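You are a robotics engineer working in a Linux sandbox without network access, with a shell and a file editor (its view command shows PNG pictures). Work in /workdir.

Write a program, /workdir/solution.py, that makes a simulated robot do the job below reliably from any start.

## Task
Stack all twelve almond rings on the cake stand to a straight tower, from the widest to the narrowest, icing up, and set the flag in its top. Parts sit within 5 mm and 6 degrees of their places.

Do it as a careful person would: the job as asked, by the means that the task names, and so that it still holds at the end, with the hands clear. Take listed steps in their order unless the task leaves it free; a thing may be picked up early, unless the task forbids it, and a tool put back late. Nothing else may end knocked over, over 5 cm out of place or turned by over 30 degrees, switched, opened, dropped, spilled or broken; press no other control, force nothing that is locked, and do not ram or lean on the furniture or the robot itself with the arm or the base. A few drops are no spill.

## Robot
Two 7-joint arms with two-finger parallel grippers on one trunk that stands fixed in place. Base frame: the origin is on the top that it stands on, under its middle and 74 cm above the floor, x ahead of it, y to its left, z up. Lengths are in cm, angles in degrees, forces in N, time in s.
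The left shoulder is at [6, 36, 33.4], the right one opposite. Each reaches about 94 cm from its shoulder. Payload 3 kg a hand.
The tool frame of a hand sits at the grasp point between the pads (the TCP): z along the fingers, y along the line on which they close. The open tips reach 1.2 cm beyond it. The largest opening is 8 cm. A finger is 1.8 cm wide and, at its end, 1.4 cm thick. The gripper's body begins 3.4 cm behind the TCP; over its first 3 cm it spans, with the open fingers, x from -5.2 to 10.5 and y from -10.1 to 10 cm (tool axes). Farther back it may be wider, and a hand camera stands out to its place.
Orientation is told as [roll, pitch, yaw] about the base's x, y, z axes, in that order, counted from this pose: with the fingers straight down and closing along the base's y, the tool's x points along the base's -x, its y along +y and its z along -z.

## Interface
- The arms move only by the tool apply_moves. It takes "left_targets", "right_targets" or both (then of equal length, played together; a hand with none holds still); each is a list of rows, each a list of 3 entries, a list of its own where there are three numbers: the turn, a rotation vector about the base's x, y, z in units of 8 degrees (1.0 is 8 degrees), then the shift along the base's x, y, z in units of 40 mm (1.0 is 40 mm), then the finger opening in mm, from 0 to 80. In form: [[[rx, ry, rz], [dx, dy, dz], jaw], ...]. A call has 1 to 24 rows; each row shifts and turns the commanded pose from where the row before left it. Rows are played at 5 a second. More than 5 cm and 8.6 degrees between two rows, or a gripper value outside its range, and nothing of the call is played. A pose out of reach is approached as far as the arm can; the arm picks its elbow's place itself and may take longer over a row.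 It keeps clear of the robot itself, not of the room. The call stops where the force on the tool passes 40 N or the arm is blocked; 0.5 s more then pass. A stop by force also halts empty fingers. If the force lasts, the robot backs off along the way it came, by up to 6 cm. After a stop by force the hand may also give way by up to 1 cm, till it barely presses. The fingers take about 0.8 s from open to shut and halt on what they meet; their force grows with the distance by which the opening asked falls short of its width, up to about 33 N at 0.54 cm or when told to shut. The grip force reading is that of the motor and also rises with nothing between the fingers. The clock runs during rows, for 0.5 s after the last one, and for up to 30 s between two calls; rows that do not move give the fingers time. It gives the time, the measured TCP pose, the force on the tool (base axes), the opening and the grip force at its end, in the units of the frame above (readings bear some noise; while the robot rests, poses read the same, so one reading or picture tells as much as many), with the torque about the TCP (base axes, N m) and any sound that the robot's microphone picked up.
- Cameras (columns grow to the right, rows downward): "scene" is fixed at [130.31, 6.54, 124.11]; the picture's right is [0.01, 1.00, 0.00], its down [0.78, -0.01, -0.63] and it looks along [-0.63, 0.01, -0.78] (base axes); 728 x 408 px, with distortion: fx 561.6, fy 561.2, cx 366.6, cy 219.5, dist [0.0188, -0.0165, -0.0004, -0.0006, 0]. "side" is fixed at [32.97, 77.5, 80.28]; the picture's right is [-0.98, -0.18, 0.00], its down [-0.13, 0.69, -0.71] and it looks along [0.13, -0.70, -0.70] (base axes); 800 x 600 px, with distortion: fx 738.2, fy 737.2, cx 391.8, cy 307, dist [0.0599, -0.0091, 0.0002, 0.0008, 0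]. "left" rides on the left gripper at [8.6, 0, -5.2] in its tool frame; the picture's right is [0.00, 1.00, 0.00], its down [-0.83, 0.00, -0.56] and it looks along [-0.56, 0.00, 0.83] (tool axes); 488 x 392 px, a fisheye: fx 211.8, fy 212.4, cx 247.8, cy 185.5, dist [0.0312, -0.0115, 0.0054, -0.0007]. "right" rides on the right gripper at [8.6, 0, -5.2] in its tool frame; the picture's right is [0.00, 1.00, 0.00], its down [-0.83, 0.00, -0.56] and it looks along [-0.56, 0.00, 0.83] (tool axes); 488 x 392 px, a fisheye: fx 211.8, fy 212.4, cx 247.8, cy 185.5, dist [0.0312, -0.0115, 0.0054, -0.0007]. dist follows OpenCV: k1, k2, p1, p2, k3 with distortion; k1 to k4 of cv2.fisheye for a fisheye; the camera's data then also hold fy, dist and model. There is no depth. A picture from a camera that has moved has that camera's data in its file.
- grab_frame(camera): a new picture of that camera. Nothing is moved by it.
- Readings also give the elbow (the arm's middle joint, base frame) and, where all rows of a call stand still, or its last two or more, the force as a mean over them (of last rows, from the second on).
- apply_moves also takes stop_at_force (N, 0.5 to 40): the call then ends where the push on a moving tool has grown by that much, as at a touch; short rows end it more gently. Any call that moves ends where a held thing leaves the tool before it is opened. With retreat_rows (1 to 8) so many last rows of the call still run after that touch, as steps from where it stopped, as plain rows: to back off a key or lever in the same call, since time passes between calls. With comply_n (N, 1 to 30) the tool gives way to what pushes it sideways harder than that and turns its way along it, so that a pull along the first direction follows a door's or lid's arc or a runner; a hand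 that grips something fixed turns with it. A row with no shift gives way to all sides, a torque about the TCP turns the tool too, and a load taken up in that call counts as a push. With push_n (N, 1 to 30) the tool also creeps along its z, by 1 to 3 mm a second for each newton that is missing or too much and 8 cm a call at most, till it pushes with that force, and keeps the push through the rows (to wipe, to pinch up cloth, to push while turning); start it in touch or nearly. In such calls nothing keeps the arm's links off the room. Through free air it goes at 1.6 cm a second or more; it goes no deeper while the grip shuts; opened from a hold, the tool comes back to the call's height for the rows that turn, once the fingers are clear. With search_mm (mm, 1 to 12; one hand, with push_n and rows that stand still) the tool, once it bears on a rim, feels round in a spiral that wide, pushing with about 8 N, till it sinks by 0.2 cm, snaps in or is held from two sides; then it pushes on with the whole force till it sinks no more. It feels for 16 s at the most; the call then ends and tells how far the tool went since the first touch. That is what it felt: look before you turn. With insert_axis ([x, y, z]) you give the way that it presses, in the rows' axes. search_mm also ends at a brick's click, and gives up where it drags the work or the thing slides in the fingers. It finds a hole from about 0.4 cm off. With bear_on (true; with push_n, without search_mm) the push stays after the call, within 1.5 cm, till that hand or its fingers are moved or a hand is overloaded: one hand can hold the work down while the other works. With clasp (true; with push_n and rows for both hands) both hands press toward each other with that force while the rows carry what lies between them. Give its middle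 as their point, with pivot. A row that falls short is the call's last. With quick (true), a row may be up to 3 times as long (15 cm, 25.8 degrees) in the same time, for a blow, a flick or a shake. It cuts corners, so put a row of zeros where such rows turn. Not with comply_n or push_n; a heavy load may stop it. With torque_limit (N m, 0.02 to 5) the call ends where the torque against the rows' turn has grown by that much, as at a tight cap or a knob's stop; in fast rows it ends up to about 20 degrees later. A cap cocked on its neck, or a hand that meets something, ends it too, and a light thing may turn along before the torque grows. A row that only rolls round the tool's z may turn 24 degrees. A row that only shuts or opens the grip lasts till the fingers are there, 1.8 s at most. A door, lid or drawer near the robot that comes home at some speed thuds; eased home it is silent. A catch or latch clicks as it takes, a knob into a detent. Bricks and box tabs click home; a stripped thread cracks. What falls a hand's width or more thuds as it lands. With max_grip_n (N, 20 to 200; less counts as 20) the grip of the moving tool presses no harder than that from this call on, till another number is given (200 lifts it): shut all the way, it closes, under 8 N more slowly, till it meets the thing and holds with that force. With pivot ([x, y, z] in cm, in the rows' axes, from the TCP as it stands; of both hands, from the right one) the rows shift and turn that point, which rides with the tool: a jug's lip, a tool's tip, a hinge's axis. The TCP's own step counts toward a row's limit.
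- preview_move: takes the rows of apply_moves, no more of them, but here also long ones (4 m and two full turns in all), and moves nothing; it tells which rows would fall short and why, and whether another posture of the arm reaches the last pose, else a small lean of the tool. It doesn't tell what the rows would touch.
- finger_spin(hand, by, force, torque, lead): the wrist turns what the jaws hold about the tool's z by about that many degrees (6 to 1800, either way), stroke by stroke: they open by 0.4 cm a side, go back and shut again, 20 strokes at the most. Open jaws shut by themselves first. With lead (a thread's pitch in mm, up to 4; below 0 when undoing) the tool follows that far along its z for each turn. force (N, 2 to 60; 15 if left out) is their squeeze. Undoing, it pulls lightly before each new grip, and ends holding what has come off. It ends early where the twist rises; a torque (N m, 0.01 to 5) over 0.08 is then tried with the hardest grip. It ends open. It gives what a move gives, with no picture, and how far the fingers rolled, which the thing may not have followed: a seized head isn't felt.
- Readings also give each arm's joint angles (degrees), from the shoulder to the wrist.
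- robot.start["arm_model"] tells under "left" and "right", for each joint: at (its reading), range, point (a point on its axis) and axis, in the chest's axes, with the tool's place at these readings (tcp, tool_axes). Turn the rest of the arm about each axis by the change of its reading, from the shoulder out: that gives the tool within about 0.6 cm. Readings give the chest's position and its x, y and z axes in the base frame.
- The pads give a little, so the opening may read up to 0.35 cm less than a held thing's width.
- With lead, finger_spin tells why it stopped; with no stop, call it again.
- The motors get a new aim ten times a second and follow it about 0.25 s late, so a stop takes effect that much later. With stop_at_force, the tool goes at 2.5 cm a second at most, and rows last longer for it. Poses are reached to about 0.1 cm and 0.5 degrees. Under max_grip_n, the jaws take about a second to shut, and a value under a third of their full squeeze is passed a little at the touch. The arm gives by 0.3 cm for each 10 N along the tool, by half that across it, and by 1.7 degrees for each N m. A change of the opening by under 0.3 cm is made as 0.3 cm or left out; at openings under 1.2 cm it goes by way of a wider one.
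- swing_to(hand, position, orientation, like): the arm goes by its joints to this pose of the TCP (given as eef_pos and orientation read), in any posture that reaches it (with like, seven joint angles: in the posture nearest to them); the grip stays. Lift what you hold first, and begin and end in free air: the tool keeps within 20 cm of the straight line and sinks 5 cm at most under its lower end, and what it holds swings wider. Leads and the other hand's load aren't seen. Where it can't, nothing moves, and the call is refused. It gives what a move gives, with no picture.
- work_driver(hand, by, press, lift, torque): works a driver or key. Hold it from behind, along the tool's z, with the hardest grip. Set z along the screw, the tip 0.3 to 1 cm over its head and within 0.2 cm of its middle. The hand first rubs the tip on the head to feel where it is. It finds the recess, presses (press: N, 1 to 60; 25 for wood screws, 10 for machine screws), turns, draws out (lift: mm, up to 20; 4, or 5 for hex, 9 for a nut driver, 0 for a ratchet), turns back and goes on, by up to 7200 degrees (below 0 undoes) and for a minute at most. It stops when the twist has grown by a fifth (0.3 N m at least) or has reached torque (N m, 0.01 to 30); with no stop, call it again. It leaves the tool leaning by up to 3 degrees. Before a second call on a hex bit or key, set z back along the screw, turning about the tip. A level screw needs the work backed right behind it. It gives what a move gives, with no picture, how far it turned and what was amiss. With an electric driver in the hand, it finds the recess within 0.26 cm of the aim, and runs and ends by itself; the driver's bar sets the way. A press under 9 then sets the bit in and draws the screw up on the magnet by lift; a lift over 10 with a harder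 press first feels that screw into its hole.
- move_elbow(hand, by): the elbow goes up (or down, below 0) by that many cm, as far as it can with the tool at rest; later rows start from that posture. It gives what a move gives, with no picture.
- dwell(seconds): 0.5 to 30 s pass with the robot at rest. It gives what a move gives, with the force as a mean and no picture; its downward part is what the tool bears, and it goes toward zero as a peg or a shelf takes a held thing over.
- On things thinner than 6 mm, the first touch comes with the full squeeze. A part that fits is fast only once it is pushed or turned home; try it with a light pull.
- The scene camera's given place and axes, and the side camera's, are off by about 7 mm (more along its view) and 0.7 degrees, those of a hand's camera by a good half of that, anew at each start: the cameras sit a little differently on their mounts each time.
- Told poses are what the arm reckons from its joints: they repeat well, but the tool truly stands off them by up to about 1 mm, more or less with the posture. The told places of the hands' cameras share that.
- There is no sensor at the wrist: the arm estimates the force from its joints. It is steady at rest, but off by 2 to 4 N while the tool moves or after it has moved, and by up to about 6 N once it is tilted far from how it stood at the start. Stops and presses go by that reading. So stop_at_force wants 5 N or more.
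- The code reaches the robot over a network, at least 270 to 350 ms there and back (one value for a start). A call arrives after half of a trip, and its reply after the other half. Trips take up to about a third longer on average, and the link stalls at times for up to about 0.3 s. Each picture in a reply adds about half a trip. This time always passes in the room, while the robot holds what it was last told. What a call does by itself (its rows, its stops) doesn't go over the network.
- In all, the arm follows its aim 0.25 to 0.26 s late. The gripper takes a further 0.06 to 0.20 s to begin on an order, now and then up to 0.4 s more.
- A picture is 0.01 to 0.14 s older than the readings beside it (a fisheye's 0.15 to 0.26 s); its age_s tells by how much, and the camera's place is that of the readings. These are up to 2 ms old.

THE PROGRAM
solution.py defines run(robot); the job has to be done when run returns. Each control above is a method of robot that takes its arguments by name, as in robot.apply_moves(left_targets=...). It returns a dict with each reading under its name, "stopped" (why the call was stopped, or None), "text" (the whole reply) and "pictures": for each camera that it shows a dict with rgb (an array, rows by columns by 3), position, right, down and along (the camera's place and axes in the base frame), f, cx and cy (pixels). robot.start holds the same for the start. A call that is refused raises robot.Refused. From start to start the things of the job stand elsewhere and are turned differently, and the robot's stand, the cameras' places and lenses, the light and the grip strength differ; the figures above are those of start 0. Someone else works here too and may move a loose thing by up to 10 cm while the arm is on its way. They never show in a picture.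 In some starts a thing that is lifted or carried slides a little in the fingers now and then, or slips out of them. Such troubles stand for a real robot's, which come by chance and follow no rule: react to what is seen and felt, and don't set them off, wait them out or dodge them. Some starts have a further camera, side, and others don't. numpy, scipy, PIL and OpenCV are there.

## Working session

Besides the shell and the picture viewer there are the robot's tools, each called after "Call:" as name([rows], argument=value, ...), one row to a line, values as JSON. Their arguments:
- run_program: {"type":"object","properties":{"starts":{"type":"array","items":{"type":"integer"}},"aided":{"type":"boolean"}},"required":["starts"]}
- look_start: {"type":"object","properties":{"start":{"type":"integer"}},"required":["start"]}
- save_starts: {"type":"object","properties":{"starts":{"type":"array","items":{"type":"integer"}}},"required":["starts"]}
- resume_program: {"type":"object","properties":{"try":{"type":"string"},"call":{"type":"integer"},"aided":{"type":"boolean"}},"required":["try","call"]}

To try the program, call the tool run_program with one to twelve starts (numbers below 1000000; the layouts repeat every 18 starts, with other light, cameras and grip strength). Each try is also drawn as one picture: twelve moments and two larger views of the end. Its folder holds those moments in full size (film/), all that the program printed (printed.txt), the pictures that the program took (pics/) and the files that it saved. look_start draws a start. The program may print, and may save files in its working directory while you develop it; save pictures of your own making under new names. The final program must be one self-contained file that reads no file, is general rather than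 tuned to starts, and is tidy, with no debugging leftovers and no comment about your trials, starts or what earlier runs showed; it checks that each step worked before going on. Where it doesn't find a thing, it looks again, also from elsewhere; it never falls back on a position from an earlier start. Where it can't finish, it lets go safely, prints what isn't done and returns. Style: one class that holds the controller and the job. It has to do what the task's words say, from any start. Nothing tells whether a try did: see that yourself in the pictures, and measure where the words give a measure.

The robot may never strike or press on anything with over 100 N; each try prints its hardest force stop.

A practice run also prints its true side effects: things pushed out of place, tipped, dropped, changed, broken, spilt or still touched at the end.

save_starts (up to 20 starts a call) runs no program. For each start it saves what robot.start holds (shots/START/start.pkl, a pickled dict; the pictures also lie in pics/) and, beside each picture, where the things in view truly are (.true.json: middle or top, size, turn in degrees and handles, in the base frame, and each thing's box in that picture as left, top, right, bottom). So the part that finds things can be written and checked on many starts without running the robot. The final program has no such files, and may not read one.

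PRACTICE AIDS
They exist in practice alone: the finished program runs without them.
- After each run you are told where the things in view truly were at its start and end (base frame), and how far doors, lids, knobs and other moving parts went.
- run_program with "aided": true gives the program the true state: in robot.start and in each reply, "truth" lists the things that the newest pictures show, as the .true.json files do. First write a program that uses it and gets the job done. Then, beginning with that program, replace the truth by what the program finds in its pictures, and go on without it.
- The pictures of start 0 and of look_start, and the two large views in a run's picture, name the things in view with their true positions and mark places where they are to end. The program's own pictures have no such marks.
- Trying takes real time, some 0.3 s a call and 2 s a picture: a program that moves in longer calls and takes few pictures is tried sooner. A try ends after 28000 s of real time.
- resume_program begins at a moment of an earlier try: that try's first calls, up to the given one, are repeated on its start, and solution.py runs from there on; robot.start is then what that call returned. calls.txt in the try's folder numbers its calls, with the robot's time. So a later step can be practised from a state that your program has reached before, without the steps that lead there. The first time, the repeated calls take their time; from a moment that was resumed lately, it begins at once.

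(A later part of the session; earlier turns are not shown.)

View /workdir/my/m3.png

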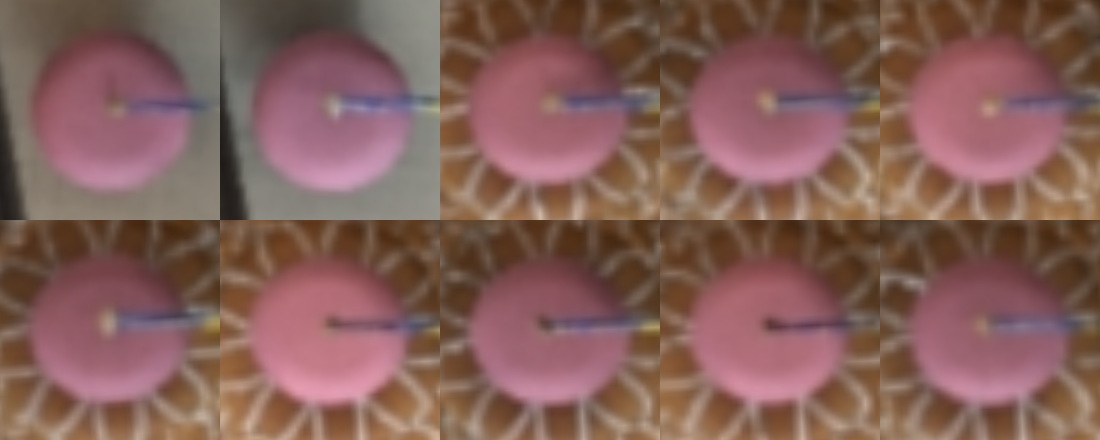

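```bash
cd /workdir; ls; ls dev runs; wc -l dev/p1_vision.py dev/p2_job.py dev/p3_dev.py; cat dev/mk.sh; cat dev/p1_vision.py
```

```text
dev
my
pics
runs
shots
solution.py
start0
dev:
base.py
geo.py
mk.sh
p1_vision.py
p2_job.py
p3_dev.py
t1.py
t10.py
t11.py
t12.py
t13.py
t14.py
t2.py
t3.py
t4.py
t5.py
t6.py
t7.py
t8.py
t9.py
x3.npy

runs:
002_start0
003_start0
004_start0
005_start0
006_start0
007_start0
008_start0
  526 dev/p1_vision.py
  625 dev/p2_job.py
   36 dev/p3_dev.py
 1187 total
#!/bin/bash
cd /workdir/dev
if [ "$1" = final ]; then cat p1_vision.py p2_job.py > ../solution.py; else cat p1_vision.py p2_job.py p3_dev.py $1 > ../solution.py; fi
python3 -c "import ast;ast.parse(open('/workdir/solution.py').read())" && wc -l ../solution.py
"""Stacks twelve almond rings on the cake stand and sets the flag in the top.

All things are measured with a hand camera: a ring by its zigzag of icing, the
stand by its two blue circles, the flag by its marzipan foot and its cross.
Lengths are in cm and angles in degrees; a pose is a 4 x 4 matrix in the base frame.
"""
from contextlib import suppress
from functools import lru_cache
from itertools import product
from types import SimpleNamespace

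import cv2
import numpy as np
from scipy.ndimage import maximum_filter1d
from scipy.spatial.transform import Rotation

# Rings. The frame of a ring lies in its middle, with z toward the icing.
DIAMETERS = [round(14.0 - 0.8 * k, 1) for k in range(12)]
RING_HEIGHT = 1.3
WALL = 1.6
TRAY_FLOOR = 0.4
TRAY_RIM = 1.3
ICING_PITCH = 1.85
# Half a tooth of icing, from its inner tip outward: radius from the ring's edge, and height.
ICING_RADIUS = [-1.07, -0.975, -0.62, -0.235, 0.0, 0.02, 0.0]
ICING_HEIGHT = [0.655, 0.655, 0.655, 0.54, 0.23, -0.2, -0.35]
TOOTH_SAMPLES = 12

# Cake stand. Its frame lies in the middle of its top.
STAND_RADIUS = 9.5
STAND_TOP = 3.4
STAND_CIRCLES = (7.41, 9.01)

# Flag. Its frame lies in the middle of the marzipan, with z up the stick and x along the cloth.
MARZIPAN_RADIUS = 1.56
MARZIPAN_HALF_HEIGHT = 1.1
MARZIPAN_ROUNDING = 0.62
PEG_TIP = 1.57
PEG_SINKS = 1.0
STICK_TOP = 6.03
CLOTH_X = (0.15, 4.9)
CLOTH_Z = (2.8, 5.75)
FLAG_HEIGHT = TRAY_FLOOR + PEG_TIP
FLAG = "flag"

# Hand, in the tool frame.
TOOL_DOWN = np.diag([-1.0, 1.0, -1.0])
FINGER_TIP = 1.2
FINGER_HALF_WIDTH = 0.9
FINGER_THICKNESS = 1.4
PALM = -3.4
CAMERA = np.array([8.6, 0.0, -5.2])
CAMERA_AXIS = np.array([-0.56, 0.0, 0.83])
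SIDES = ("left", "right")

# Handling.
WIDEST_HELD_OUTSIDE = 6.8
GRIP_FORCE = 8.0
PAD_STIFFNESS = 60.0
TIP_ROOM = 0.2
HOVER = 1.5
OVERLOOK = 9.0
SIDE_ROOM = 2.5
HEAD_ROOM = 1.3
PLACE_TOLERANCE = 0.33
MOST_SETBACKS = 12

# Scores from which a thing counts as seen.
RING_SEEN = 0.8
RING_SURE = 0.88
STAND_SEEN = 0.8
CLOTH_SEEN = 0.12

MAP_CELL = 0.125
UP = np.array([0.0, 0.0, 1.0])


# ---------------------------------------------------------------- geometry

def turn(vector):
    """Rotation matrix of a rotation vector in degrees."""
    return Rotation.from_rotvec(vector, degrees=True).as_matrix()


def turn_between(start, end):
    """Rotation vector in degrees that takes one rotation matrix to another."""
    return Rotation.from_matrix(end @ start.T).as_rotvec(degrees=True)


def frame(position=(0, 0, 0), rotation=np.eye(3)):
    pose = np.eye(4)
    pose[:3, :3], pose[:3, 3] = rotation, position
    return pose


def shifted(pose, shift):
    return frame(pose[:3, 3] + shift, pose[:3, :3])


def backed(pose, distance):
    """A tool pose drawn back along its fingers."""
    return pose @ frame(-UP * distance)


def tipped(pose, angles):
    """The pose tipped by each of these angles, toward all sides."""
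    return [pose @ frame(rotation=turn(heading(direction) * angle))
            for angle in angles for direction in np.arange(0, 360, 600 / max(angle, 1))]


def placed(pose, points):
    return points @ pose[:3, :3].T + pose[:3, 3]


def heading(angle):
    """Level unit vectors at these angles from the x axis."""
    angle = np.radians(angle)
    return np.stack([np.cos(angle), np.sin(angle), np.zeros_like(angle)], -1)


def bearing(vector):
    return np.degrees(np.arctan2(vector[1], vector[0]))


def wrapped(angle):
    return (angle + 180) % 360 - 180


def unit(vectors):
    return vectors / (np.linalg.norm(vectors, axis=-1, keepdims=True) + 1e-12)


def tilt_of(pose):
    return np.degrees(np.arccos(np.clip(pose[2, 2], -1, 1)))


def levelled(pose):
    """The pose with its z axis turned upright by the shortest way."""
    return frame(pose[:3, 3], turn(unit(np.cross(pose[:3, 2], UP)) * tilt_of(pose)) @ pose[:3, :3])


def level_distance(a, b):
    return np.linalg.norm(a[:2, 3] - b[:2, 3])


def grid(*values):
    return np.array(list(product(*values)), float)


# ---------------------------------------------------------------- pictures

def make_view(picture, tool, opening):
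    """A hand camera's picture with maps of the thin white and thin blue lines in it."""
    rgb = picture["rgb"].astype(np.float32)
    red, green, blue = (np.ascontiguousarray(rgb[..., k]) for k in range(3))
    disc = cv2.getStructuringElement(cv2.MORPH_ELLIPSE, (11, 11))
    dough_red, dough_blue = (cv2.morphologyEx(c, cv2.MORPH_OPEN, disc) for c in (red, blue))
    china_red, china_blue = (cv2.morphologyEx(c, cv2.MORPH_CLOSE, disc) for c in (red, blue))
    brown = np.clip(((dough_red - dough_blue) / (dough_red + 10) - 0.2) / 0.2, 0, 1)
    white = np.clip((china_blue / (china_red + 10) - 0.55) / 0.15, 0, 1)
    icing = brown * (blue - dough_blue) / (cv2.GaussianBlur(red, (0, 0), 3) + 15)
    circles = white * (china_red - red) / (china_red + 15)
    red, green, blue = (cv2.GaussianBlur(c, (0, 0), 0.7) for c in (red, green, blue))
    total = red + green + blue + 20
    rosiness = red + blue - 2 * green
    pink = (rosiness > 0.11 * total) & (blue - green > -0.05 * total) & (red > blue)
    pink &= rosiness > 0.5 * cv2.dilate(rosiness * pink, np.ones((7, 7)))
    view = SimpleNamespace(
        told_centre=np.array(picture["position"], float),
        told_axes=np.array([picture["right"], picture["down"], picture["along"]], float),
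        focal=np.array([picture["f"], picture["fy"]]), middle=np.array([picture["cx"], picture["cy"]]),
        distortion=np.array(picture["dist"], float), size=np.array(red.shape[::-1]), tool=tool, opening=opening,
        icing=cv2.GaussianBlur(icing, (0, 0), 0.8), circles=cv2.GaussianBlur(circles, (0, 0), 1.0), red=red,
        pink=cv2.morphologyEx(pink.astype(np.uint8), cv2.MORPH_OPEN, np.ones((3, 3))),
        blueness=(blue - red) / total, yellowness=(2 * green - red - blue) / total)
    return mounted(view, np.zeros(6))


def mounted(view, mount):
    """Corrects a view for how the camera sits on its mount (a turn and a shift in its own axes)."""
    view.centre = view.told_centre + mount[3:] @ view.told_axes
    view.axes = turn(mount[:3]).T @ view.told_axes
    return view


def project(view, points):
    local = (points - view.centre) @ view.axes.T
    off_axis = np.hypot(local[..., 0], local[..., 1]) + 1e-9
    angle = np.minimum(np.arctan2(off_axis, local[..., 2]), 1.6)
    bent = angle * np.polyval(np.r_[view.distortion[::-1], 1], angle ** 2)
    return local[..., :2] * (bent / off_axis)[..., None] * view.focal + view.middle


def ray(view, pixel):
    plane = (np.asarray(pixel, float) - view.middle) / view.focal
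    bent = angle = np.linalg.norm(plane)
    for _ in range(6):
        angle = bent / np.polyval(np.r_[view.distortion[::-1], 1], angle ** 2)
    return np.r_[unit(plane) * np.sin(angle), np.cos(angle)] @ view.axes


def lookup(image, pixels):
    """Interpolated values of an image at a two-dimensional array of pixels."""
    return cv2.remap(image, pixels.astype(np.float32), None, cv2.INTER_LINEAR)


def in_picture(view, pixels, border=4):
    inside = ((pixels >= border) & (pixels < view.size - border)).all(-1)
    return inside & (np.linalg.norm(pixels - view.middle, axis=-1) < 0.485 * view.size[0] - border)


def in_sight(view, points, screens=()):
    """Which points show in the picture, hidden neither by the hand nor by the (diameter, pose) rings."""
    seen = in_picture(view, project(view, points))
    to_tool = np.linalg.inv(view.tool)
    eye = placed(to_tool, view.centre)
    sight = placed(to_tool, points) - eye + 1e-9
    half = view.opening / 2
    boxes = [((-6, -10.5, -15), (2.4, 10.5, PALM + 0.2))]
    for side in (-1, 1):
        boxes.append(((-1, side * (half - 0.05), -1.2), (1, side * (half + 1.55), 1.3)))
        boxes.append(((-1.2, side * (half + 0.5), PALM), (1.2, side * (half + 2.9), -0.6)))
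    for box in boxes:
        cuts = (np.array(box)[:, None] - eye) / sight
        enter, leave = cuts.min(0).max(-1), cuts.max(0).min(-1)
        seen &= (enter > leave) | (enter > 1) | (leave < 0)
    for diameter, pose in screens:
        to_ring = np.linalg.inv(pose)
        eye = placed(to_ring, view.centre)
        sight = placed(to_ring, points) - eye
        for height in (-0.45, 0.0, 0.5):
            share = (height - eye[2]) / (sight[:, 2] + 1e-9)
            radius = np.linalg.norm(eye[:2] + share[:, None] * sight[:, :2], axis=1)
            seen &= (share < 0) | (share > 1) | (abs(radius - (diameter - WALL) / 2) > WALL / 2 + 0.05)
    return seen


def plane_map(view, image, plane, half_span):
    """The image as it looks on a square of the plane's x and y; nil where that is out of the picture."""
    steps = np.arange(-round(half_span / MAP_CELL), round(half_span / MAP_CELL) + 1) * MAP_CELL
    x, y = np.meshgrid(steps, steps)
    pixels = project(view, placed(plane, np.stack([x, y, np.zeros_like(x)], -1)))
    return lookup(image, pixels) * in_picture(view, pixels), steps


# ---------------------------------------------------------------- line patterns: icing and circles

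def teeth_of(diameter):
    return round(np.pi * diameter / ICING_PITCH)


@lru_cache(None)
def icing_pattern(diameter):
    """Points along a ring's icing, with the points halfway between its lines as 'blank'."""
    teeth = teeth_of(diameter)
    knots = np.linspace(0, 0.5, len(ICING_RADIUS))

    def curve(phase):
        fold = abs(phase % 1 - 0.5)
        radius = diameter / 2 + np.interp(fold, knots, ICING_RADIUS)
        return radius[:, None] * heading(phase * 360 / teeth) + np.interp(fold, knots, ICING_HEIGHT)[:, None] * UP

    phase = (np.arange(teeth * TOOTH_SAMPLES) + 0.5) / TOOTH_SAMPLES
    points = curve(phase)
    outward = heading(phase * 360 / teeth)
    normals = unit(points - outward * (diameter - WALL) / 2 + points[:, 2:] * UP)
    gap = np.where(abs(phase % 1 - 0.5) < 0.25, np.round(phase), np.floor(phase) + 0.5)
    blank = np.linalg.norm(points[:, :2], axis=1)[:, None] * heading(gap * 360 / teeth) + points[:, 2:] * UP
    return SimpleNamespace(image="icing", points=points, tangents=unit(curve(phase + 0.01) - points),
                           normals=normals, blank=blank, group=np.floor(phase).astype(int))


@lru_cache(None)
def stand_pattern():
    angles = np.tile(np.arange(0.0, 360, 3), 2)
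    radii = np.repeat(STAND_CIRCLES, len(angles) // 2)[:, None]
    return SimpleNamespace(image="circles", points=radii * heading(angles), tangents=heading(angles + 90),
                           normals=np.tile(UP, (len(angles), 1)), blank=np.mean(STAND_CIRCLES) * heading(angles),
                           group=(angles // 15).astype(int))


def facing(view, pattern, pose, screens):
    points = placed(pose, pattern.points)
    toward = (unit(view.centre - points) * (pattern.normals @ pose[:3, :3].T)).sum(1)
    return np.flatnonzero((toward > 0.25) & in_sight(view, points, screens))


def trace(view, pattern, pose, reach, screens=()):
    """Looks across the pattern's lines for their crests: the points that found one, its pixel and direction."""
    index = facing(view, pattern, pose, screens)
    if not len(index):
        return np.zeros((0, 3)), np.zeros((0, 2)), np.zeros((0, 2))
    points = placed(pose, pattern.points[index])
    pixels = project(view, points)
    across = unit(project(view, points + 0.02 * pattern.tangents[index] @ pose[:3, :3].T) - pixels)[:, ::-1] * [1, -1]
    offsets = np.arange(-reach, reach + 0.1, 0.5)
    profile = lookup(getattr(view, pattern.image), pixels[:, None] + offsets[:, None] * across[:, None])
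    crest = np.argmax(profile * (1 - 0.3 * (offsets / reach) ** 2), 1).clip(1, len(offsets) - 2)
    before, top, after = (profile[np.arange(len(index)), crest + k] for k in (-1, 0, 1))
    bend = np.maximum(2 * top - before - after, 1e-6)
    found = (top > 0.07) & (abs(after - before) < 3 * bend)
    pixels += (offsets[crest] + 0.25 * (after - before) / bend)[:, None] * across
    return pattern.points[index][found], pixels[found], across[found]


def misfit(view, points, pixels, across):
    """Distances in pixels of points from their crests, and how they change as the points move."""
    now = project(view, points)
    slopes = [((project(view, points + 1e-3 * axis) - now) * across).sum(1) * 1e3 for axis in np.eye(3)]
    return ((now - pixels) * across).sum(1), np.stack(slopes, 1)


def motion_slopes(slopes, levers, rotation):
    """Slopes for a turn in degrees and a shift, both in the axes of the given rotation."""
    return np.hstack([np.radians(np.cross(levers, slopes)) @ rotation, slopes @ rotation])


def robust_step(errors, slopes, drift, spread, scale):
    """Least-squares step that discounts stray errors and keeps the drift within its spread."""
    step = np.zeros(len(spread))
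    stiffness = (0.7 / np.asarray(spread)) ** 2
    for _ in range(4):
        weighted = slopes.T / (1 + ((errors + slopes @ step) / scale) ** 2)
        step = -np.linalg.solve(weighted @ slopes + np.diag(stiffness), weighted @ errors + stiffness * drift)
    return step


def fit_pose(view, pattern, guess, spread, screens=()):
    """Moves a pose till the pattern's lines lie on their crests in the picture."""
    pose = guess
    for reach in (4, 3, 2, 1.5, 1.5):
        local, pixels, across = trace(view, pattern, pose, reach, screens)
        if len(local) < 12:
            break
        points = placed(pose, local)
        errors, slopes = misfit(view, points, pixels, across)
        moved = np.linalg.inv(guess) @ pose
        drift = np.r_[turn_between(np.eye(3), moved[:3, :3]), moved[:3, 3]]
        step = robust_step(errors, motion_slopes(slopes, points - pose[:3, 3], pose[:3, :3]), drift, spread, reach / 3)
        pose = pose @ frame(step[3:], turn(step[:3]))
    return pose


def match(view, pattern, pose, screens=(), least_shown=0.2):
    """How evenly the pattern's lines stand out, from -1 to 1; nil where too little of it is in sight."""
    index = facing(view, pattern, pose, screens)
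    counts = np.bincount(pattern.group[index], minlength=pattern.group.max() + 1)
    shown = counts >= 4
    if shown.sum() < max(3, least_shown * len(counts)):
        return 0.0
    pixels = project(view, placed(pose, np.stack([pattern.points[index], pattern.blank[index]])))
    line, blank = lookup(getattr(view, pattern.image), pixels)
    contrast = np.bincount(pattern.group[index], line - blank, len(counts))[shown] / counts[shown]
    return float(contrast.mean() / np.sqrt(np.mean(contrast ** 2) + 0.02 ** 2))


def peaks(response, steps, count):
    """The strongest local maxima of a map, as (size, x, y, value)."""
    size = abs(response).astype(np.float32)
    rows, columns = np.nonzero((size >= cv2.dilate(size, np.ones((9, 9)))) & (size > 0))
    order = np.argsort(-size[rows, columns])[:count]
    return [(size[r, c], steps[c], steps[r], response[r, c]) for r, c in zip(rows[order], columns[order])]


def polar_cells(radius):
    steps = np.arange(-round(radius / MAP_CELL), round(radius / MAP_CELL) + 1) * MAP_CELL
    return np.hypot(steps, steps[:, None]), np.arctan2(steps[:, None], steps)


def correlate(image, kernel):
    kernel = (kernel / abs(kernel).sum()).astype(np.float32)
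    return cv2.filter2D(image.astype(np.float32), -1, kernel, borderType=cv2.BORDER_CONSTANT)


def ring_guesses(icing_map, steps, plane, diameter, count):
    """Poses on a plane where the icing has this ring's number of teeth, as (strength, pose)."""
    teeth = teeth_of(diameter)
    radius, angle = polar_cells(diameter / 2)
    inward = radius - diameter / 2
    weight = np.cos(np.interp(inward, ICING_RADIUS[:5], np.arange(5) * np.pi / 6)) * (inward > -1.2) * (inward < -0.1)
    response = (correlate(icing_map, weight * np.cos(teeth * angle))
                + 1j * correlate(icing_map, weight * np.sin(teeth * angle)))
    return [(size, plane @ frame((x, y, -ICING_HEIGHT[0]), turn(UP * np.angle(-value, deg=True) / teeth)))
            for size, x, y, value in peaks(response, steps, count)]


def fit_ring(view, diameter, guess, screens=(), least_shown=0.2):
    """How well a ring matches near a guess, and its pose."""
    pattern = icing_pattern(diameter)
    pose = fit_pose(view, pattern, guess, (15, 15, 20, 2, 2, 1), screens)
    return match(view, pattern, pose, screens, least_shown), pose


def find_ring(view, diameter, around, span, screens=(), least_shown=0.2):
    """Searches for a ring within a span of each of the given poses, in their planes."""
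    guesses = []
    for pose in around:
        plane = pose @ frame(UP * ICING_HEIGHT[0])
        guesses += ring_guesses(*plane_map(view, view.icing, plane, diameter / 2 + span), plane, diameter, 2)
    guesses.sort(key=lambda guess: -guess[0])
    fits = [fit_ring(view, diameter, pose, screens, least_shown) for _, pose in guesses[:2 + len(around) // 4]]
    return max(fits, key=lambda fit: fit[0], default=(0.0, None))


def fit_stand(view, guess, screens=(), height_spread=0.005):
    pose = fit_pose(view, stand_pattern(), guess, (0.001, 0.001, 0.001, 2, 2, height_spread), screens)
    return match(view, stand_pattern(), pose, screens), pose


def find_stand(view, middle, span):
    plane = frame((middle[0], middle[1], STAND_TOP))
    circle_map, steps = plane_map(view, view.circles, plane, span + STAND_RADIUS)
    radius, _ = polar_cells(STAND_RADIUS)
    lines, gap = (sum(np.exp(-((radius - r) / 0.2) ** 2) for r in radii)
                  for radii in (STAND_CIRCLES, [np.mean(STAND_CIRCLES)]))
    response = np.maximum(correlate(circle_map, lines - 2 * gap), 0)
    fits = [fit_stand(view, shifted(plane, (x, y, 0)), height_spread=1) for _, x, y, _ in peaks(response, steps, 3)]
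    return max(fits, key=lambda fit: fit[0], default=(0.0, None))


def fit_mount(mount, bodies, sightings):
    """Camera mount that makes (view, body, traced lines) sightings of the bodies agree with one another."""
    bodies = list(bodies)
    spread = np.r_[[1.0] * 3, [0.7] * 3, np.tile((3, 3, 20, 2, 2, 1), len(bodies))]
    for scale in (6, 3, 1, 0.6, 0.5):
        errors, slopes = [], []
        for view, body, (local, pixels, across) in sightings:
            points = placed(bodies[body], local)
            error, slope = misfit(mounted(view, mount), points, pixels, across)
            row = np.zeros((len(error), len(spread)))
            row[:, :6] = -motion_slopes(slope, points - view.centre, view.told_axes.T)
            row[:, 6 + 6 * body:12 + 6 * body] = motion_slopes(slope, points - bodies[body][:3, 3], bodies[body][:3, :3])
            errors.append(error)
            slopes.append(row)
        drift = np.r_[mount, np.zeros(len(spread) - 6)]
        step = robust_step(np.concatenate(errors), np.vstack(slopes), drift, spread, scale).reshape(-1, 6)
        mount = mount + step[0]
        bodies = [pose @ frame(move[3:], turn(move[:3])) for pose, move in zip(bodies, step[1:])]
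    return mount, bodies, float(np.median(abs(np.concatenate(errors))))


# ---------------------------------------------------------------- the flag

OUTLINE_DIRECTIONS = heading(np.arange(0.0, 360, 15))[:, :2]


@lru_cache(None)
def marzipan_surface():
    arc = heading(np.arange(-90.0, 91, 15) + 1e-6)
    radius = MARZIPAN_RADIUS - MARZIPAN_ROUNDING * (1 - arc[:, 0])
    height = np.sign(arc[:, 1]) * (MARZIPAN_HALF_HEIGHT - MARZIPAN_ROUNDING) + MARZIPAN_ROUNDING * arc[:, 1]
    return (radius[:, None, None] * heading(np.arange(0.0, 360, 10)) + height[:, None, None] * UP).reshape(-1, 3)


def pink_blobs(view):
    """Round pink patches that lie wholly in the picture, as (rough middle in space, outline)."""
    count, labels = cv2.connectedComponents(cv2.dilate(view.pink, np.ones((11, 11))))
    blobs = []
    for label in range(1, count):
        pixels = np.argwhere(labels * view.pink == label)[:, ::-1]
        if len(pixels) < 60 or not in_picture(view, pixels, 2).all():
            continue
        outline = (pixels @ OUTLINE_DIRECTIONS.T).max(0) + 0.3
        widths = outline[:12] + outline[12:]
        if widths.min() < 0.6 * widths.max() or len(pixels) < 0.55 * widths.mean() ** 2:
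            continue
        middle = OUTLINE_DIRECTIONS.T @ outline / 12
        rims = [ray(view, middle + direction * widths[k % 12] / 2) for k, direction in enumerate(OUTLINE_DIRECTIONS)]
        sine = np.linalg.norm(np.cross(rims, ray(view, middle)), axis=1).mean()
        blobs.append((view.centre + ray(view, middle) * MARZIPAN_RADIUS / sine, outline))
    return blobs


def fit_marzipan(outlines, guess, spread):
    """Shifts the flag's pose till the marzipan has these (view, outline); also gives the error in pixels."""
    def errors_at(pose):
        points = placed(pose, marzipan_surface())
        return np.concatenate([(project(view, points) @ OUTLINE_DIRECTIONS.T).max(0) - outline
                               for view, outline in outlines])

    pose = guess
    for scale in (8, 3, 1, 0.7, 0.7):
        errors = errors_at(pose)
        slopes = np.stack([(errors_at(shifted(pose, 0.01 * axis)) - errors) / 0.01 for axis in np.eye(3)], 1)
        pose = shifted(pose, robust_step(errors, slopes, pose[:3, 3] - guess[:3, 3], spread, scale))
    return pose, float(np.median(abs(errors_at(pose))))


@lru_cache(None)
def cloth_points():
    """Points on the blue fields of the cloth, on its yellow cross and just outside it."""
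    def on_cloth(shares):
        return np.stack([CLOTH_X[0] + shares[:, 0] * np.ptp(CLOTH_X), np.zeros(len(shares)),
                         CLOTH_Z[0] + shares[:, 1] * np.ptp(CLOTH_Z)], 1)

    fields = grid((0.05, 0.25, 0.5, 0.72, 0.95), (0.08, 0.31, 0.69, 0.92))
    cross = np.vstack([grid((0.1, 0.6, 0.9), [0.5]), grid([0.375], (0.15, 0.5, 0.85))])
    outside = np.vstack([grid((0.1, 0.6, 0.9), (-0.15, 1.15)), grid((-0.13, 1.1), (0.2, 0.8))])
    return on_cloth(fields), on_cloth(cross), on_cloth(outside)


def cloth_scores(views, position, rotations):
    """How like the flag's cloth the pictures look for each of these rotations, from about 0 to 1."""
    scores = np.zeros(len(rotations))
    for view in views:
        blue = np.clip((view.blueness + 0.02) / 0.14, 0, 1)
        yellow = np.clip(view.yellowness / 0.1, 0, 1)
        fields, cross, outside = (project(view, position + np.einsum("rij,pj->rpi", rotations, points))
                                  for points in cloth_points())
        scores += (lookup(blue, fields).mean(1) + 0.5 * lookup(yellow - blue, cross).mean(1)
                   - 0.5 * lookup(blue, outside).mean(1))
    return scores / (1.5 * len(views))


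def fit_cloth(views, position, upright):
    """The flag's rotation about its marzipan, among upright ones or all, and its score."""
    if upright:
        rotations = turn(np.arange(0.0, 360)[:, None] * UP)
    else:
        rotations = Rotation.random(30000, random_state=0).as_matrix()
    scores = cloth_scores(views, position, rotations)
    for step in () if upright else (4, 2, 1):
        nudges = turn(grid(*[np.arange(-2, 3) * step] * 3))
        rotations = (nudges[:, None] @ rotations[np.argsort(-scores)[:12]]).reshape(-1, 3, 3)
        scores = cloth_scores(views, position, rotations)
    return rotations[np.argmax(scores)], float(scores.max())
```

```bash
cd /workdir; sed -n 1,420p dev/p2_job.py
```

```text
# ---------------------------------------------------------------- the hand and the room it needs

def hand_rotation(yaw, lean=0.0, roll=0.0):
    """Fingers down at this yaw; a lean above nil lifts the camera's side, a roll tips the hand sideways."""
    return turn(UP * yaw) @ turn((roll, lean, 0.0)) @ TOOL_DOWN


def hand_angles(rotation):
    """The yaw, lean and roll of a hand's rotation."""
    upright = levelled(frame(rotation=rotation @ TOOL_DOWN))[:3, :3]
    roll, lean, _ = turn_between(np.eye(3), upright.T @ rotation @ TOOL_DOWN)
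    return np.array([bearing(upright[:, 0]), lean, roll])


def finger_points(opening):
    faces = opening / 2 + np.array([0.0, FINGER_THICKNESS])
    tips = grid((-FINGER_HALF_WIDTH, 0, FINGER_HALF_WIDTH), np.r_[faces, -faces], [FINGER_TIP])
    return np.vstack([tips, grid((-1.2, 1.2), (-opening / 2 - 2.9, opening / 2 + 2.9), [-0.6])])


@lru_cache(None)
def body_points():
    """Points on the underside of the palm, the camera and the wrist."""
    palm = grid(np.arange(-4.5, 3.1, 1.5), np.linspace(-10, 10, 14), [PALM])
    camera = grid(np.arange(4.5, 10.6, 1.5), (-1.5, 0, 1.5), [PALM])
    return np.vstack([palm, camera, 8 * heading(np.arange(0.0, 360, 15)) - 13 * UP])


def ring_points(diameter):
    return diameter / 2 * heading(np.arange(0.0, 360, 15)) - RING_HEIGHT / 2 * UP


def flag_points():
    foot = MARZIPAN_RADIUS * heading(np.arange(0.0, 360, 45)) - MARZIPAN_HALF_HEIGHT * UP
    cloth = grid(np.linspace(0, CLOTH_X[1], 7), [0], CLOTH_Z)
    return np.vstack([foot, cloth, np.linspace(-PEG_TIP, STICK_TOP, 9)[:, None] * UP])


def ring_obstacle(diameter, pose):
    """An obstacle is an upright tube: x, y, the radius and half the thickness of its wall, and its top."""
    top = pose[2, 3] + RING_HEIGHT / 2 + diameter / 2 * np.sin(np.radians(max(0, tilt_of(pose) - 3)))
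    return pose[0, 3], pose[1, 3], (diameter - WALL) / 2, WALL / 2, top


def gaps(poses, points, obstacles):
    """How far each point of a body lies beside each obstacle and above it, in each of the body's poses."""
    world = np.einsum("nij,pj->npi", poses[:, :3, :3], points) + poses[:, None, :3, 3]
    radius = np.hypot(world[..., :1] - obstacles[:, 0], world[..., 1:2] - obstacles[:, 1])
    return abs(radius - obstacles[:, 2]) - obstacles[:, 3], world[..., 2:] - obstacles[:, 4]


def clearance(poses, points, obstacles):
    return np.maximum(*gaps(poses, points, obstacles)).min((1, 2))


def tightness(room, least, ample):
    """A cost that is nil for ample room and grows to 1 at the least room; less is ruled out."""
    return np.where(room < least, np.inf, np.clip((ample - room) / (ample - least), 0, 1) ** 2)


def held_width(diameter):
    """The opening at which the pads touch a ring: round its outside if it is small, else across its wall."""
    return diameter - 0.1 if diameter <= WIDEST_HELD_OUTSIDE else 1.53 + 0.4 / (diameter / 2 - WALL)


def ring_grips(diameter):
    """Ways to take a ring: tool poses in its frame, and (opening, cost) choices for going down on it."""
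    poses = []
    for yaw, lean in product(np.arange(0.0, 360, 10), (0, 14, 28)):
        rotation = hand_rotation(yaw, lean)
        height = TIP_ROOM - RING_HEIGHT / 2 - (finger_points(0) @ rotation[2]).min(initial=0, where=np.arange(16) < 12)
        radii = [0] if diameter <= WIDEST_HELD_OUTSIDE else np.array([-1, 1]) * (diameter - WALL - 0.08) / 2
        poses += [frame(heading(yaw + 90) * radius + UP * height, rotation) for radius in radii]
    width = held_width(diameter)
    return np.array(poses), [(min(8.0, width + (1.3 if width > 3 else 0.8)), 0.0), (width + 0.17, 3.0)]


def flag_grips():
    """Ways to take the flag by its stick, as tool poses in its frame."""
    return np.array([frame(UP * 4.2, hand_rotation(yaw, lean)) for yaw in (0, 180) for lean in (0, 14)])


def rim_risk(view, poses, opening, diameter, ring):
    """From 0 to 1, how likely the fingers outside a ring are to land on the dark rim of its tray."""
    faces = opening / 2 + np.arange(0.3, 2.2, 0.3)
    points = np.einsum("nij,pj->npi", poses[:, :3, :3], grid((-1.2, 0, 1.2), np.r_[faces, -faces], [0.9]))
    points += poses[:, None, :3, 3]
    outside = np.linalg.norm(points[..., :2] - ring[:2, 3], axis=-1) > diameter / 2 + 0.6
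    seen = in_sight(view, points.reshape(-1, 3), [(diameter, ring)]).reshape(outside.shape) & outside
    if not seen.any():
        return np.zeros(len(poses))
    brightness = lookup(view.red, project(view, points))
    darkest = np.where(seen, brightness / np.percentile(brightness[seen], 75), 1).min(1)
    unseen = 1 - seen.sum(1) / np.maximum(outside.sum(1), 1)
    return np.maximum(np.clip((0.65 - darkest) / 0.25, 0, 1), 0.4 * unseen)


def clash(first, second):
    """Whether two (diameter, pose) sightings of rings rule each other out."""
    (small, inner), (large, outer) = sorted((first, second), key=lambda ring: ring[0])
    apart = level_distance(inner, outer)
    clear = apart > (small + large) / 2 - 0.8 or apart + small / 2 < large / 2 - WALL + 0.8
    return small == large or not clear


# ---------------------------------------------------------------- the job

class Setback(Exception):
    """A step didn't work; the job goes on from what is seen next."""


class CakeBuilder:
    """Controls the arm that works, keeps track of where the things are, and does the job."""

    def __init__(self, robot):
        self.robot = robot
        self.reading = robot.start
        self.side = None
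        self.opening = 8.0
        self.mounts = {side: np.zeros(6) for side in SIDES}
        self.view = None
        self.stand = None
        self.tower = []
        self.loose = {}
        self.last_seen = {}
        self.flag = None
        self.flag_is_set = False
        self.snags = []
        self.load = None

    # ------------------------------------------------------------ arm

    def tool(self):
        rotation = Rotation.from_euler("xyz", self.reading[f"{self.side}_orientation"], degrees=True)
        return frame(self.reading[f"{self.side}_eef_pos"], rotation.as_matrix() @ TOOL_DOWN)

    def shoulder(self, side=None):
        return np.array(self.robot.start["arm_model"][side or self.side]["point"][0]) * (1, 1, 0)

    def easy_yaw(self, position):
        """The yaw at which the wrist is amid its range, with the hand at this position."""
        arm = self.robot.start["arm_model"][self.side]
        return bearing(position - self.shoulder()) + np.sign(arm["axis"][6][2]) * np.mean(arm["range"][6])

    def twist(self, pose):
        return wrapped(hand_angles(pose[:3, :3])[0] - self.easy_yaw(pose[:3, 3]))

    def strain(self, poses):
        """A cost for tool poses that twist the wrist far or lean the hand."""
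        return np.array([(self.twist(pose) / 100) ** 4 + (180 - tilt_of(pose)) / 7 for pose in poses])

    def rows(self, poses, pace=np.inf, turn_pace=np.inf):
        rows, last = [], self.tool()
        for pose in poses:
            shift, rotation = pose[:3, 3] - last[:3, 3], turn_between(last[:3, :3], pose[:3, :3])
            count = int(max(np.linalg.norm(shift) / pace, np.linalg.norm(rotation) / turn_pace)) + 1
            rows += count * [([list(rotation / count / 8), list(shift / count / 4), 10 * self.opening], pose)]
            last = pose
        return [row for row, _ in rows]

    def play(self, rows, **options):
        self.reading = self.robot.apply_moves(**{f"{self.side}_targets": rows}, **options)
        return self.reading["stopped"]

    def still(self, count):
        return count * [[[0, 0, 0], [0, 0, 0], 10 * self.opening]]

    def move(self, *poses, pace=3.5, **options):
        """Moves the tool through the poses in straight lines, and checks that it got there."""
        rows = self.rows(poses, pace, 8.0) + self.still(1)
        while rows:
            batch, rows = rows[:24], rows[24:]
            expected = self.tool()[:3, 3] + 4 * np.sum([row[1] for row in batch], 0)
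            stopped = self.play(batch, **options)
            if stopped or np.linalg.norm(self.tool()[:3, 3] - expected) > 0.7:
                raise Setback(f"the move was cut short ({stopped or 'out of reach'})")

    def rise(self, height, pace=3.5):
        self.move(shifted(self.tool(), UP * height), pace=pace)

    def set_fingers(self, opening, wait=3):
        self.opening = float(np.clip(opening, 0, 8))
        self.play(self.still(wait), max_grip_n=20)
        return self.reading[f"{self.side}_width"], self.reading[f"{self.side}_finger_force"]

    def obstacles(self, without=None):
        rings = self.tower + [(diameter, pose) for diameter, (_, pose) in self.loose.items()]
        tubes = [(0, 0, 0, 1000, 0), *self.snags, *(ring_obstacle(*ring) for ring in rings if ring[0] != without)]
        if self.stand is not None:
            tubes.append((*self.stand[:2, 3], 0, STAND_RADIUS, STAND_TOP))
        if self.flag is not None and without != FLAG:
            tubes += [(x, y, 0, 0.5, z + 0.2) for x, y, z in placed(self.flag.pose, flag_points())]
            tubes.append((*self.flag.pose[:2, 3], 0, MARZIPAN_RADIUS, self.flag.pose[2, 3] + MARZIPAN_HALF_HEIGHT))
            if self.flag.cloth_score < CLOTH_SEEN:
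                tubes.append((*self.flag.pose[:2, 3], 0, CLOTH_X[1], self.flag.pose[2, 3] + STICK_TOP))
        return np.array(tubes, float)

    def route(self, goal):
        """Poses from here to the goal that keep the hand and its load above all things on the way."""
        start = self.tool()
        first, last = (np.r_[self.twist(pose), hand_angles(pose[:3, :3])[1:]] for pose in (start, goal))
        count = int(max(level_distance(start, goal) / 2.8, np.linalg.norm(last - first) / 6)) + 2
        poses = []
        for share in np.linspace(0, 1, count):
            position = start[:3, 3] + share * (goal[:3, 3] - start[:3, 3])
            twist, lean, roll = first + share * (last - first)
            poses.append(frame(position, hand_rotation(twist + self.easy_yaw(position), lean, roll)))
        poses = np.array(poses)
        points = [body_points(), finger_points(self.opening)]
        if self.load:
            points.append(placed(self.load.pose, self.load.points))
            poses[:, 2, 3] = min(start[2, 3], goal[2, 3])
        beside, above = gaps(poses, np.vstack(points), self.obstacles())
        heights = poses[:, 2, 3] + np.where(beside < SIDE_ROOM, HEAD_ROOM - above, 0).max((1, 2)).clip(0)
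        heights = np.r_[start[2, 3], maximum_filter1d(heights, 3), goal[2, 3]]
        heights = np.minimum(np.maximum.accumulate(heights[1:-1]), np.maximum.accumulate(heights[-2:0:-1])[::-1])
        poses[:, 2, 3] = heights
        if start[2, 3] > heights[0]:
            poses[0] = start
        return [*poses, goal]

    def in_reach(self, goal, *beyond):
        route = self.route(goal)
        rows = self.rows([*route[:-1:len(route) // 16 + 1], goal, *beyond])
        return "every row is in reach" in self.robot.preview_move(**{f"{self.side}_targets": rows})["text"]

    def travel(self, goal):
        self.move(*self.route(goal))

    def first_in_reach(self, costs, stations):
        """The index of the cheapest choice whose poses, as stations(index) gives them, the arm can reach."""
        for index in np.argsort(costs)[:160]:
            if np.isfinite(costs[index]) and self.in_reach(*stations(index)):
                return index
        raise Setback("no clear pose is in reach")

    def take_arm(self, side):
        """Parks the other arm high up on its own side, out of the way."""
        if side == self.side:
            return
        self.side = SIDES[1 - SIDES.index(side)]
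        self.opening = self.reading[f"{self.side}_width"]
        outward = 15 * np.sign(self.shoulder()[1])
        self.travel(frame(self.shoulder() + 65 * heading(outward) + 35 * UP, hand_rotation(outward)))
        self.side = side
        self.opening = 2.4

    # ------------------------------------------------------------ looking

    def look(self):
        picture = self.robot.grab_frame(camera=self.side)["pictures"][self.side]
        self.view = mounted(make_view(picture, self.tool(), self.reading[f"{self.side}_width"]), self.mounts[self.side])
        return self.view

    def look_down_at(self, point, height, twists=(0, -50, 50, -100, 100)):
        """Takes a picture from above a point, or from as near to there as the arm gets."""
        inward = unit((self.shoulder() + (30, 0, 0) - point) * (1, 1, 0))
        poses = []
        for offset, twist in product((0, 7, 14), twists):
            camera = np.r_[point[:2], height] + offset * inward
            rotation = hand_rotation(self.easy_yaw(camera) + twist, 20)
            poses.append(frame(camera - rotation @ CAMERA, rotation))
        poses = np.array(poses)
        costs = np.arange(len(poses)) + tightness(self.hand_room(poses), 1.5, 2)
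        self.travel(poses[self.first_in_reach(costs, lambda index: [poses[index]])])
        return self.look()

    def hand_room(self, poses):
        return clearance(poses, np.vstack([body_points(), finger_points(self.opening)]), self.obstacles())

    def note_rings(self, view, span):
        """Updates the loose rings from a picture; each spot goes to the size that matches it best."""
        def rated(diameter, score, pose):
            return score - np.linalg.norm(pose[:3, 3] - view.centre) / 400, diameter, pose

        plane = frame((*view.tool[:2, 3], TRAY_FLOOR + RING_HEIGHT))
        icing_map, steps = plane_map(view, view.icing, plane, span)
        sightings = []
        for diameter in DIAMETERS[len(self.tower):]:
            guesses = [pose for _, pose in ring_guesses(icing_map, steps, plane, diameter, 3)]
            if diameter in self.loose:
                rating, pose = self.loose[diameter]
                near = np.linalg.norm(pose[:3, 3] - view.centre) < 32
                if near and in_sight(view, placed(pose, ring_points(diameter) + UP), self.tower).all():
                    guesses.append(pose)
                else:
                    sightings.append((rating, diameter, pose))
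            fits = [fit_ring(view, diameter, pose, self.tower, least_shown=0.75) for pose in guesses]
            sightings += [rated(diameter, *fit) for fit in fits if fit[0] > RING_SEEN]
        self.loose = {}
        for rating, diameter, pose in sorted(sightings, key=lambda sighting: -sighting[0]):
            if not any(clash((diameter, pose), (other, place)) for other, (_, place) in self.loose.items()):
                self.loose[diameter] = rating, pose
                self.last_seen[diameter] = pose[:3, 3]

    def note_flag(self, view):
        """Updates the flag from a picture that shows its marzipan at about the height of the trays."""
        for middle, outline in pink_blobs(view):
            distance = np.linalg.norm(middle - view.centre)
            if abs(middle[2] - FLAG_HEIGHT) > 0.15 * distance or distance > 45:
                continue
            pose, error = fit_marzipan([(view, outline)], frame((*middle[:2], FLAG_HEIGHT)), (9, 9, 0.01))
            rotation, score = fit_cloth([view], pose[:3, 3], upright=True)
            moved = self.flag is None or level_distance(pose, self.flag.pose) > 1.5
            if error < 2.5 and (moved or score > min(self.flag.cloth_score, 2 * CLOTH_SEEN)):
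                self.flag = SimpleNamespace(pose=frame(pose[:3, 3], rotation), cloth_score=score)
                self.last_seen[FLAG] = pose[:3, 3]

    def note_all(self, view, span=34):
        self.note_rings(view, span)
        self.note_flag(view)
        if self.stand is None:
            score, pose = find_stand(view, view.tool[:3, 3], span)
            if score > STAND_SEEN:
                self.stand = frame((*pose[:2, 3], STAND_TOP))

    def search(self, found, near):
        """Looks over the table, spot by spot outward from a point, till found() holds."""
        spots = np.vstack([np.zeros((1, 3)), 22 * heading(np.arange(45.0, 360, 90)),
                           26 * heading(np.arange(0.0, 360, 90)), 44 * heading(np.arange(0.0, 360, 30))]) + near
        for spot in spots[spots[:, 0] > 10]:
            if found():
                return
            with suppress(Setback):
                self.note_all(self.look_down_at(spot, 30 + RING_HEIGHT * max(0, len(self.tower) - 8)))
        if not found():
            raise Setback("the search found nothing")

    def nearer_arm(self):
        """The arm from which the farthest of the things seen so far is nearest."""
        places = list(self.last_seen.values()) + ([] if self.stand is None else [self.stand[:3, 3]])
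        return min(SIDES, key=lambda side: max((np.linalg.norm(place - self.shoulder(side)) for place in places), default=0))

    def survey(self):
        """Finds the stand, the rings and the flag, and takes the arm that reaches them best."""
        for self.side in SIDES:
            self.note_all(self.look())
        self.side = None
        self.take_arm(self.nearer_arm())
        self.search(lambda: self.stand is not None, (40, 0, 0))
        with suppress(Setback):
            self.search(lambda: len(self.loose) == len(DIAMETERS) and self.flag, self.stand[:3, 3])
        self.take_arm(self.nearer_arm())

    def calibrate(self):
        """Finds how the camera sits on its mount, from looks at the stand out of several directions."""
        sightings, stand = [], self.stand
        for twist, lean, roll, aside in ((80, 0, 0, 0), (45, 34, 0, 5), (20, 15, 20, -5),
                                         (-20, 15, -20, 5), (-60, 34, 0, -5), (-100, 5, 0, 0)):
            rotation = hand_rotation(self.easy_yaw(stand[:3, 3]) + twist, lean, roll)
            pose = frame(stand[:3, 3] + rotation @ (-19 * CAMERA_AXIS - CAMERA + (0, aside, 0)), rotation)
            if self.hand_room(pose[None])[0] > 2 and self.in_reach(pose):
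                self.travel(pose)
                score, seen = find_stand(self.look(), stand[:3, 3], 3)
                if score > STAND_SEEN:
                    sightings.append((self.view, 0, trace(self.view, stand_pattern(), seen, 2)))
        if len(sightings) < 4:
            self.stand = None
            raise Setback("the stand wasn't seen often enough to check the camera")
        mount, (stand,), error = fit_mount(np.zeros(6), [stand], sightings)
        print(f"camera mount {mount.round(2)}, residual {error:.2f} px")
        if error > 0.6:
            self.stand = None
            raise Setback("the looks at the stand don't agree")
        self.mounts[self.side], self.stand = mount, frame((*stand[:2, 3], STAND_TOP))

    def follow_stand(self, view):
        """Checks the stand's place in a picture, and takes the tower along if it has been moved."""
        screens = self.tower + self.load_screens()
        score, pose = fit_stand(view, self.stand, screens)
        if score < STAND_SEEN:
            score, pose = find_stand(view, self.stand[:3, 3], 12)
        if score < STAND_SEEN:
            raise Setback("the stand isn't to be seen")
        shift = (pose[:3, 3] - self.stand[:3, 3]) * (1, 1, 0)
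        print("   stand", round(score, 2), shift.round(2))
        if np.linalg.norm(shift) > 0.2:
            self.stand = shifted(self.stand, shift)
            self.tower = [(diameter, shifted(pose, shift)) for diameter, pose in self.tower]

    def load_screens(self):
        return [(self.load.name, self.tool() @ self.load.pose)] if self.load and self.load.name != FLAG else []

    # ------------------------------------------------------------ rings

    def plan_grip(self, diameter, ring):
        """The tool pose and the opening with which a ring is best taken where it lies."""
        grips, choices = ring_grips(diameter)
        poses = (levelled(ring) if tilt_of(ring) < 3 else ring) @ grips
        obstacles = self.obstacles(without=diameter)
        turning = np.array([abs(self.twist(pose) - self.twist(self.tool())) for pose in poses]) / 90
        common = self.strain(poses) + turning + 8 * tightness(clearance(poses, body_points(), obstacles), 0.5, 3)
        costs = np.array([common + cost + 3 * tightness(clearance(poses, finger_points(opening), obstacles), 0, 0.5)
                          + 8 * rim_risk(self.view, poses, opening, diameter, ring) for opening, cost in choices])
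        index = self.first_in_reach(costs.min(0), lambda index: [backed(poses[index], OVERLOOK), poses[index]])
        return poses[index], choices[costs[:, index].argmin()][0]

    def approach_ring(self, diameter):
        """Brings the open fingers to just above a ring, looking on the way; gives its pose and the grip's."""
        looked = False
        for _ in range(8):
            if diameter not in self.loose:
                self.search(lambda: diameter in self.loose, self.last_seen.get(diameter, self.stand[:3, 3]))
                looked = False
            ring = self.loose[diameter][1]
            grip, self.opening = self.plan_grip(diameter, ring)
            if not looked or level_distance(grip, self.tool()) > 12:
                self.travel(backed(grip, OVERLOOK))
                self.note_all(self.look(), 22)
                looked = True
                continue
            self.travel(shifted(grip, UP * HOVER))
            score, seen = fit_ring(self.look(), diameter, ring)
            if score > RING_SURE and np.linalg.norm(seen[:3, 3] - ring[:3, 3]) < 0.6:
                return seen, shifted(grip, seen[:3, 3] - ring[:3, 3])
            print("   not where it was", round(score, 2), (seen[:3, 3] - ring[:3, 3]).round(2))
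            looked = False
        raise Setback(f"the {diameter} cm ring couldn't be made out")
```

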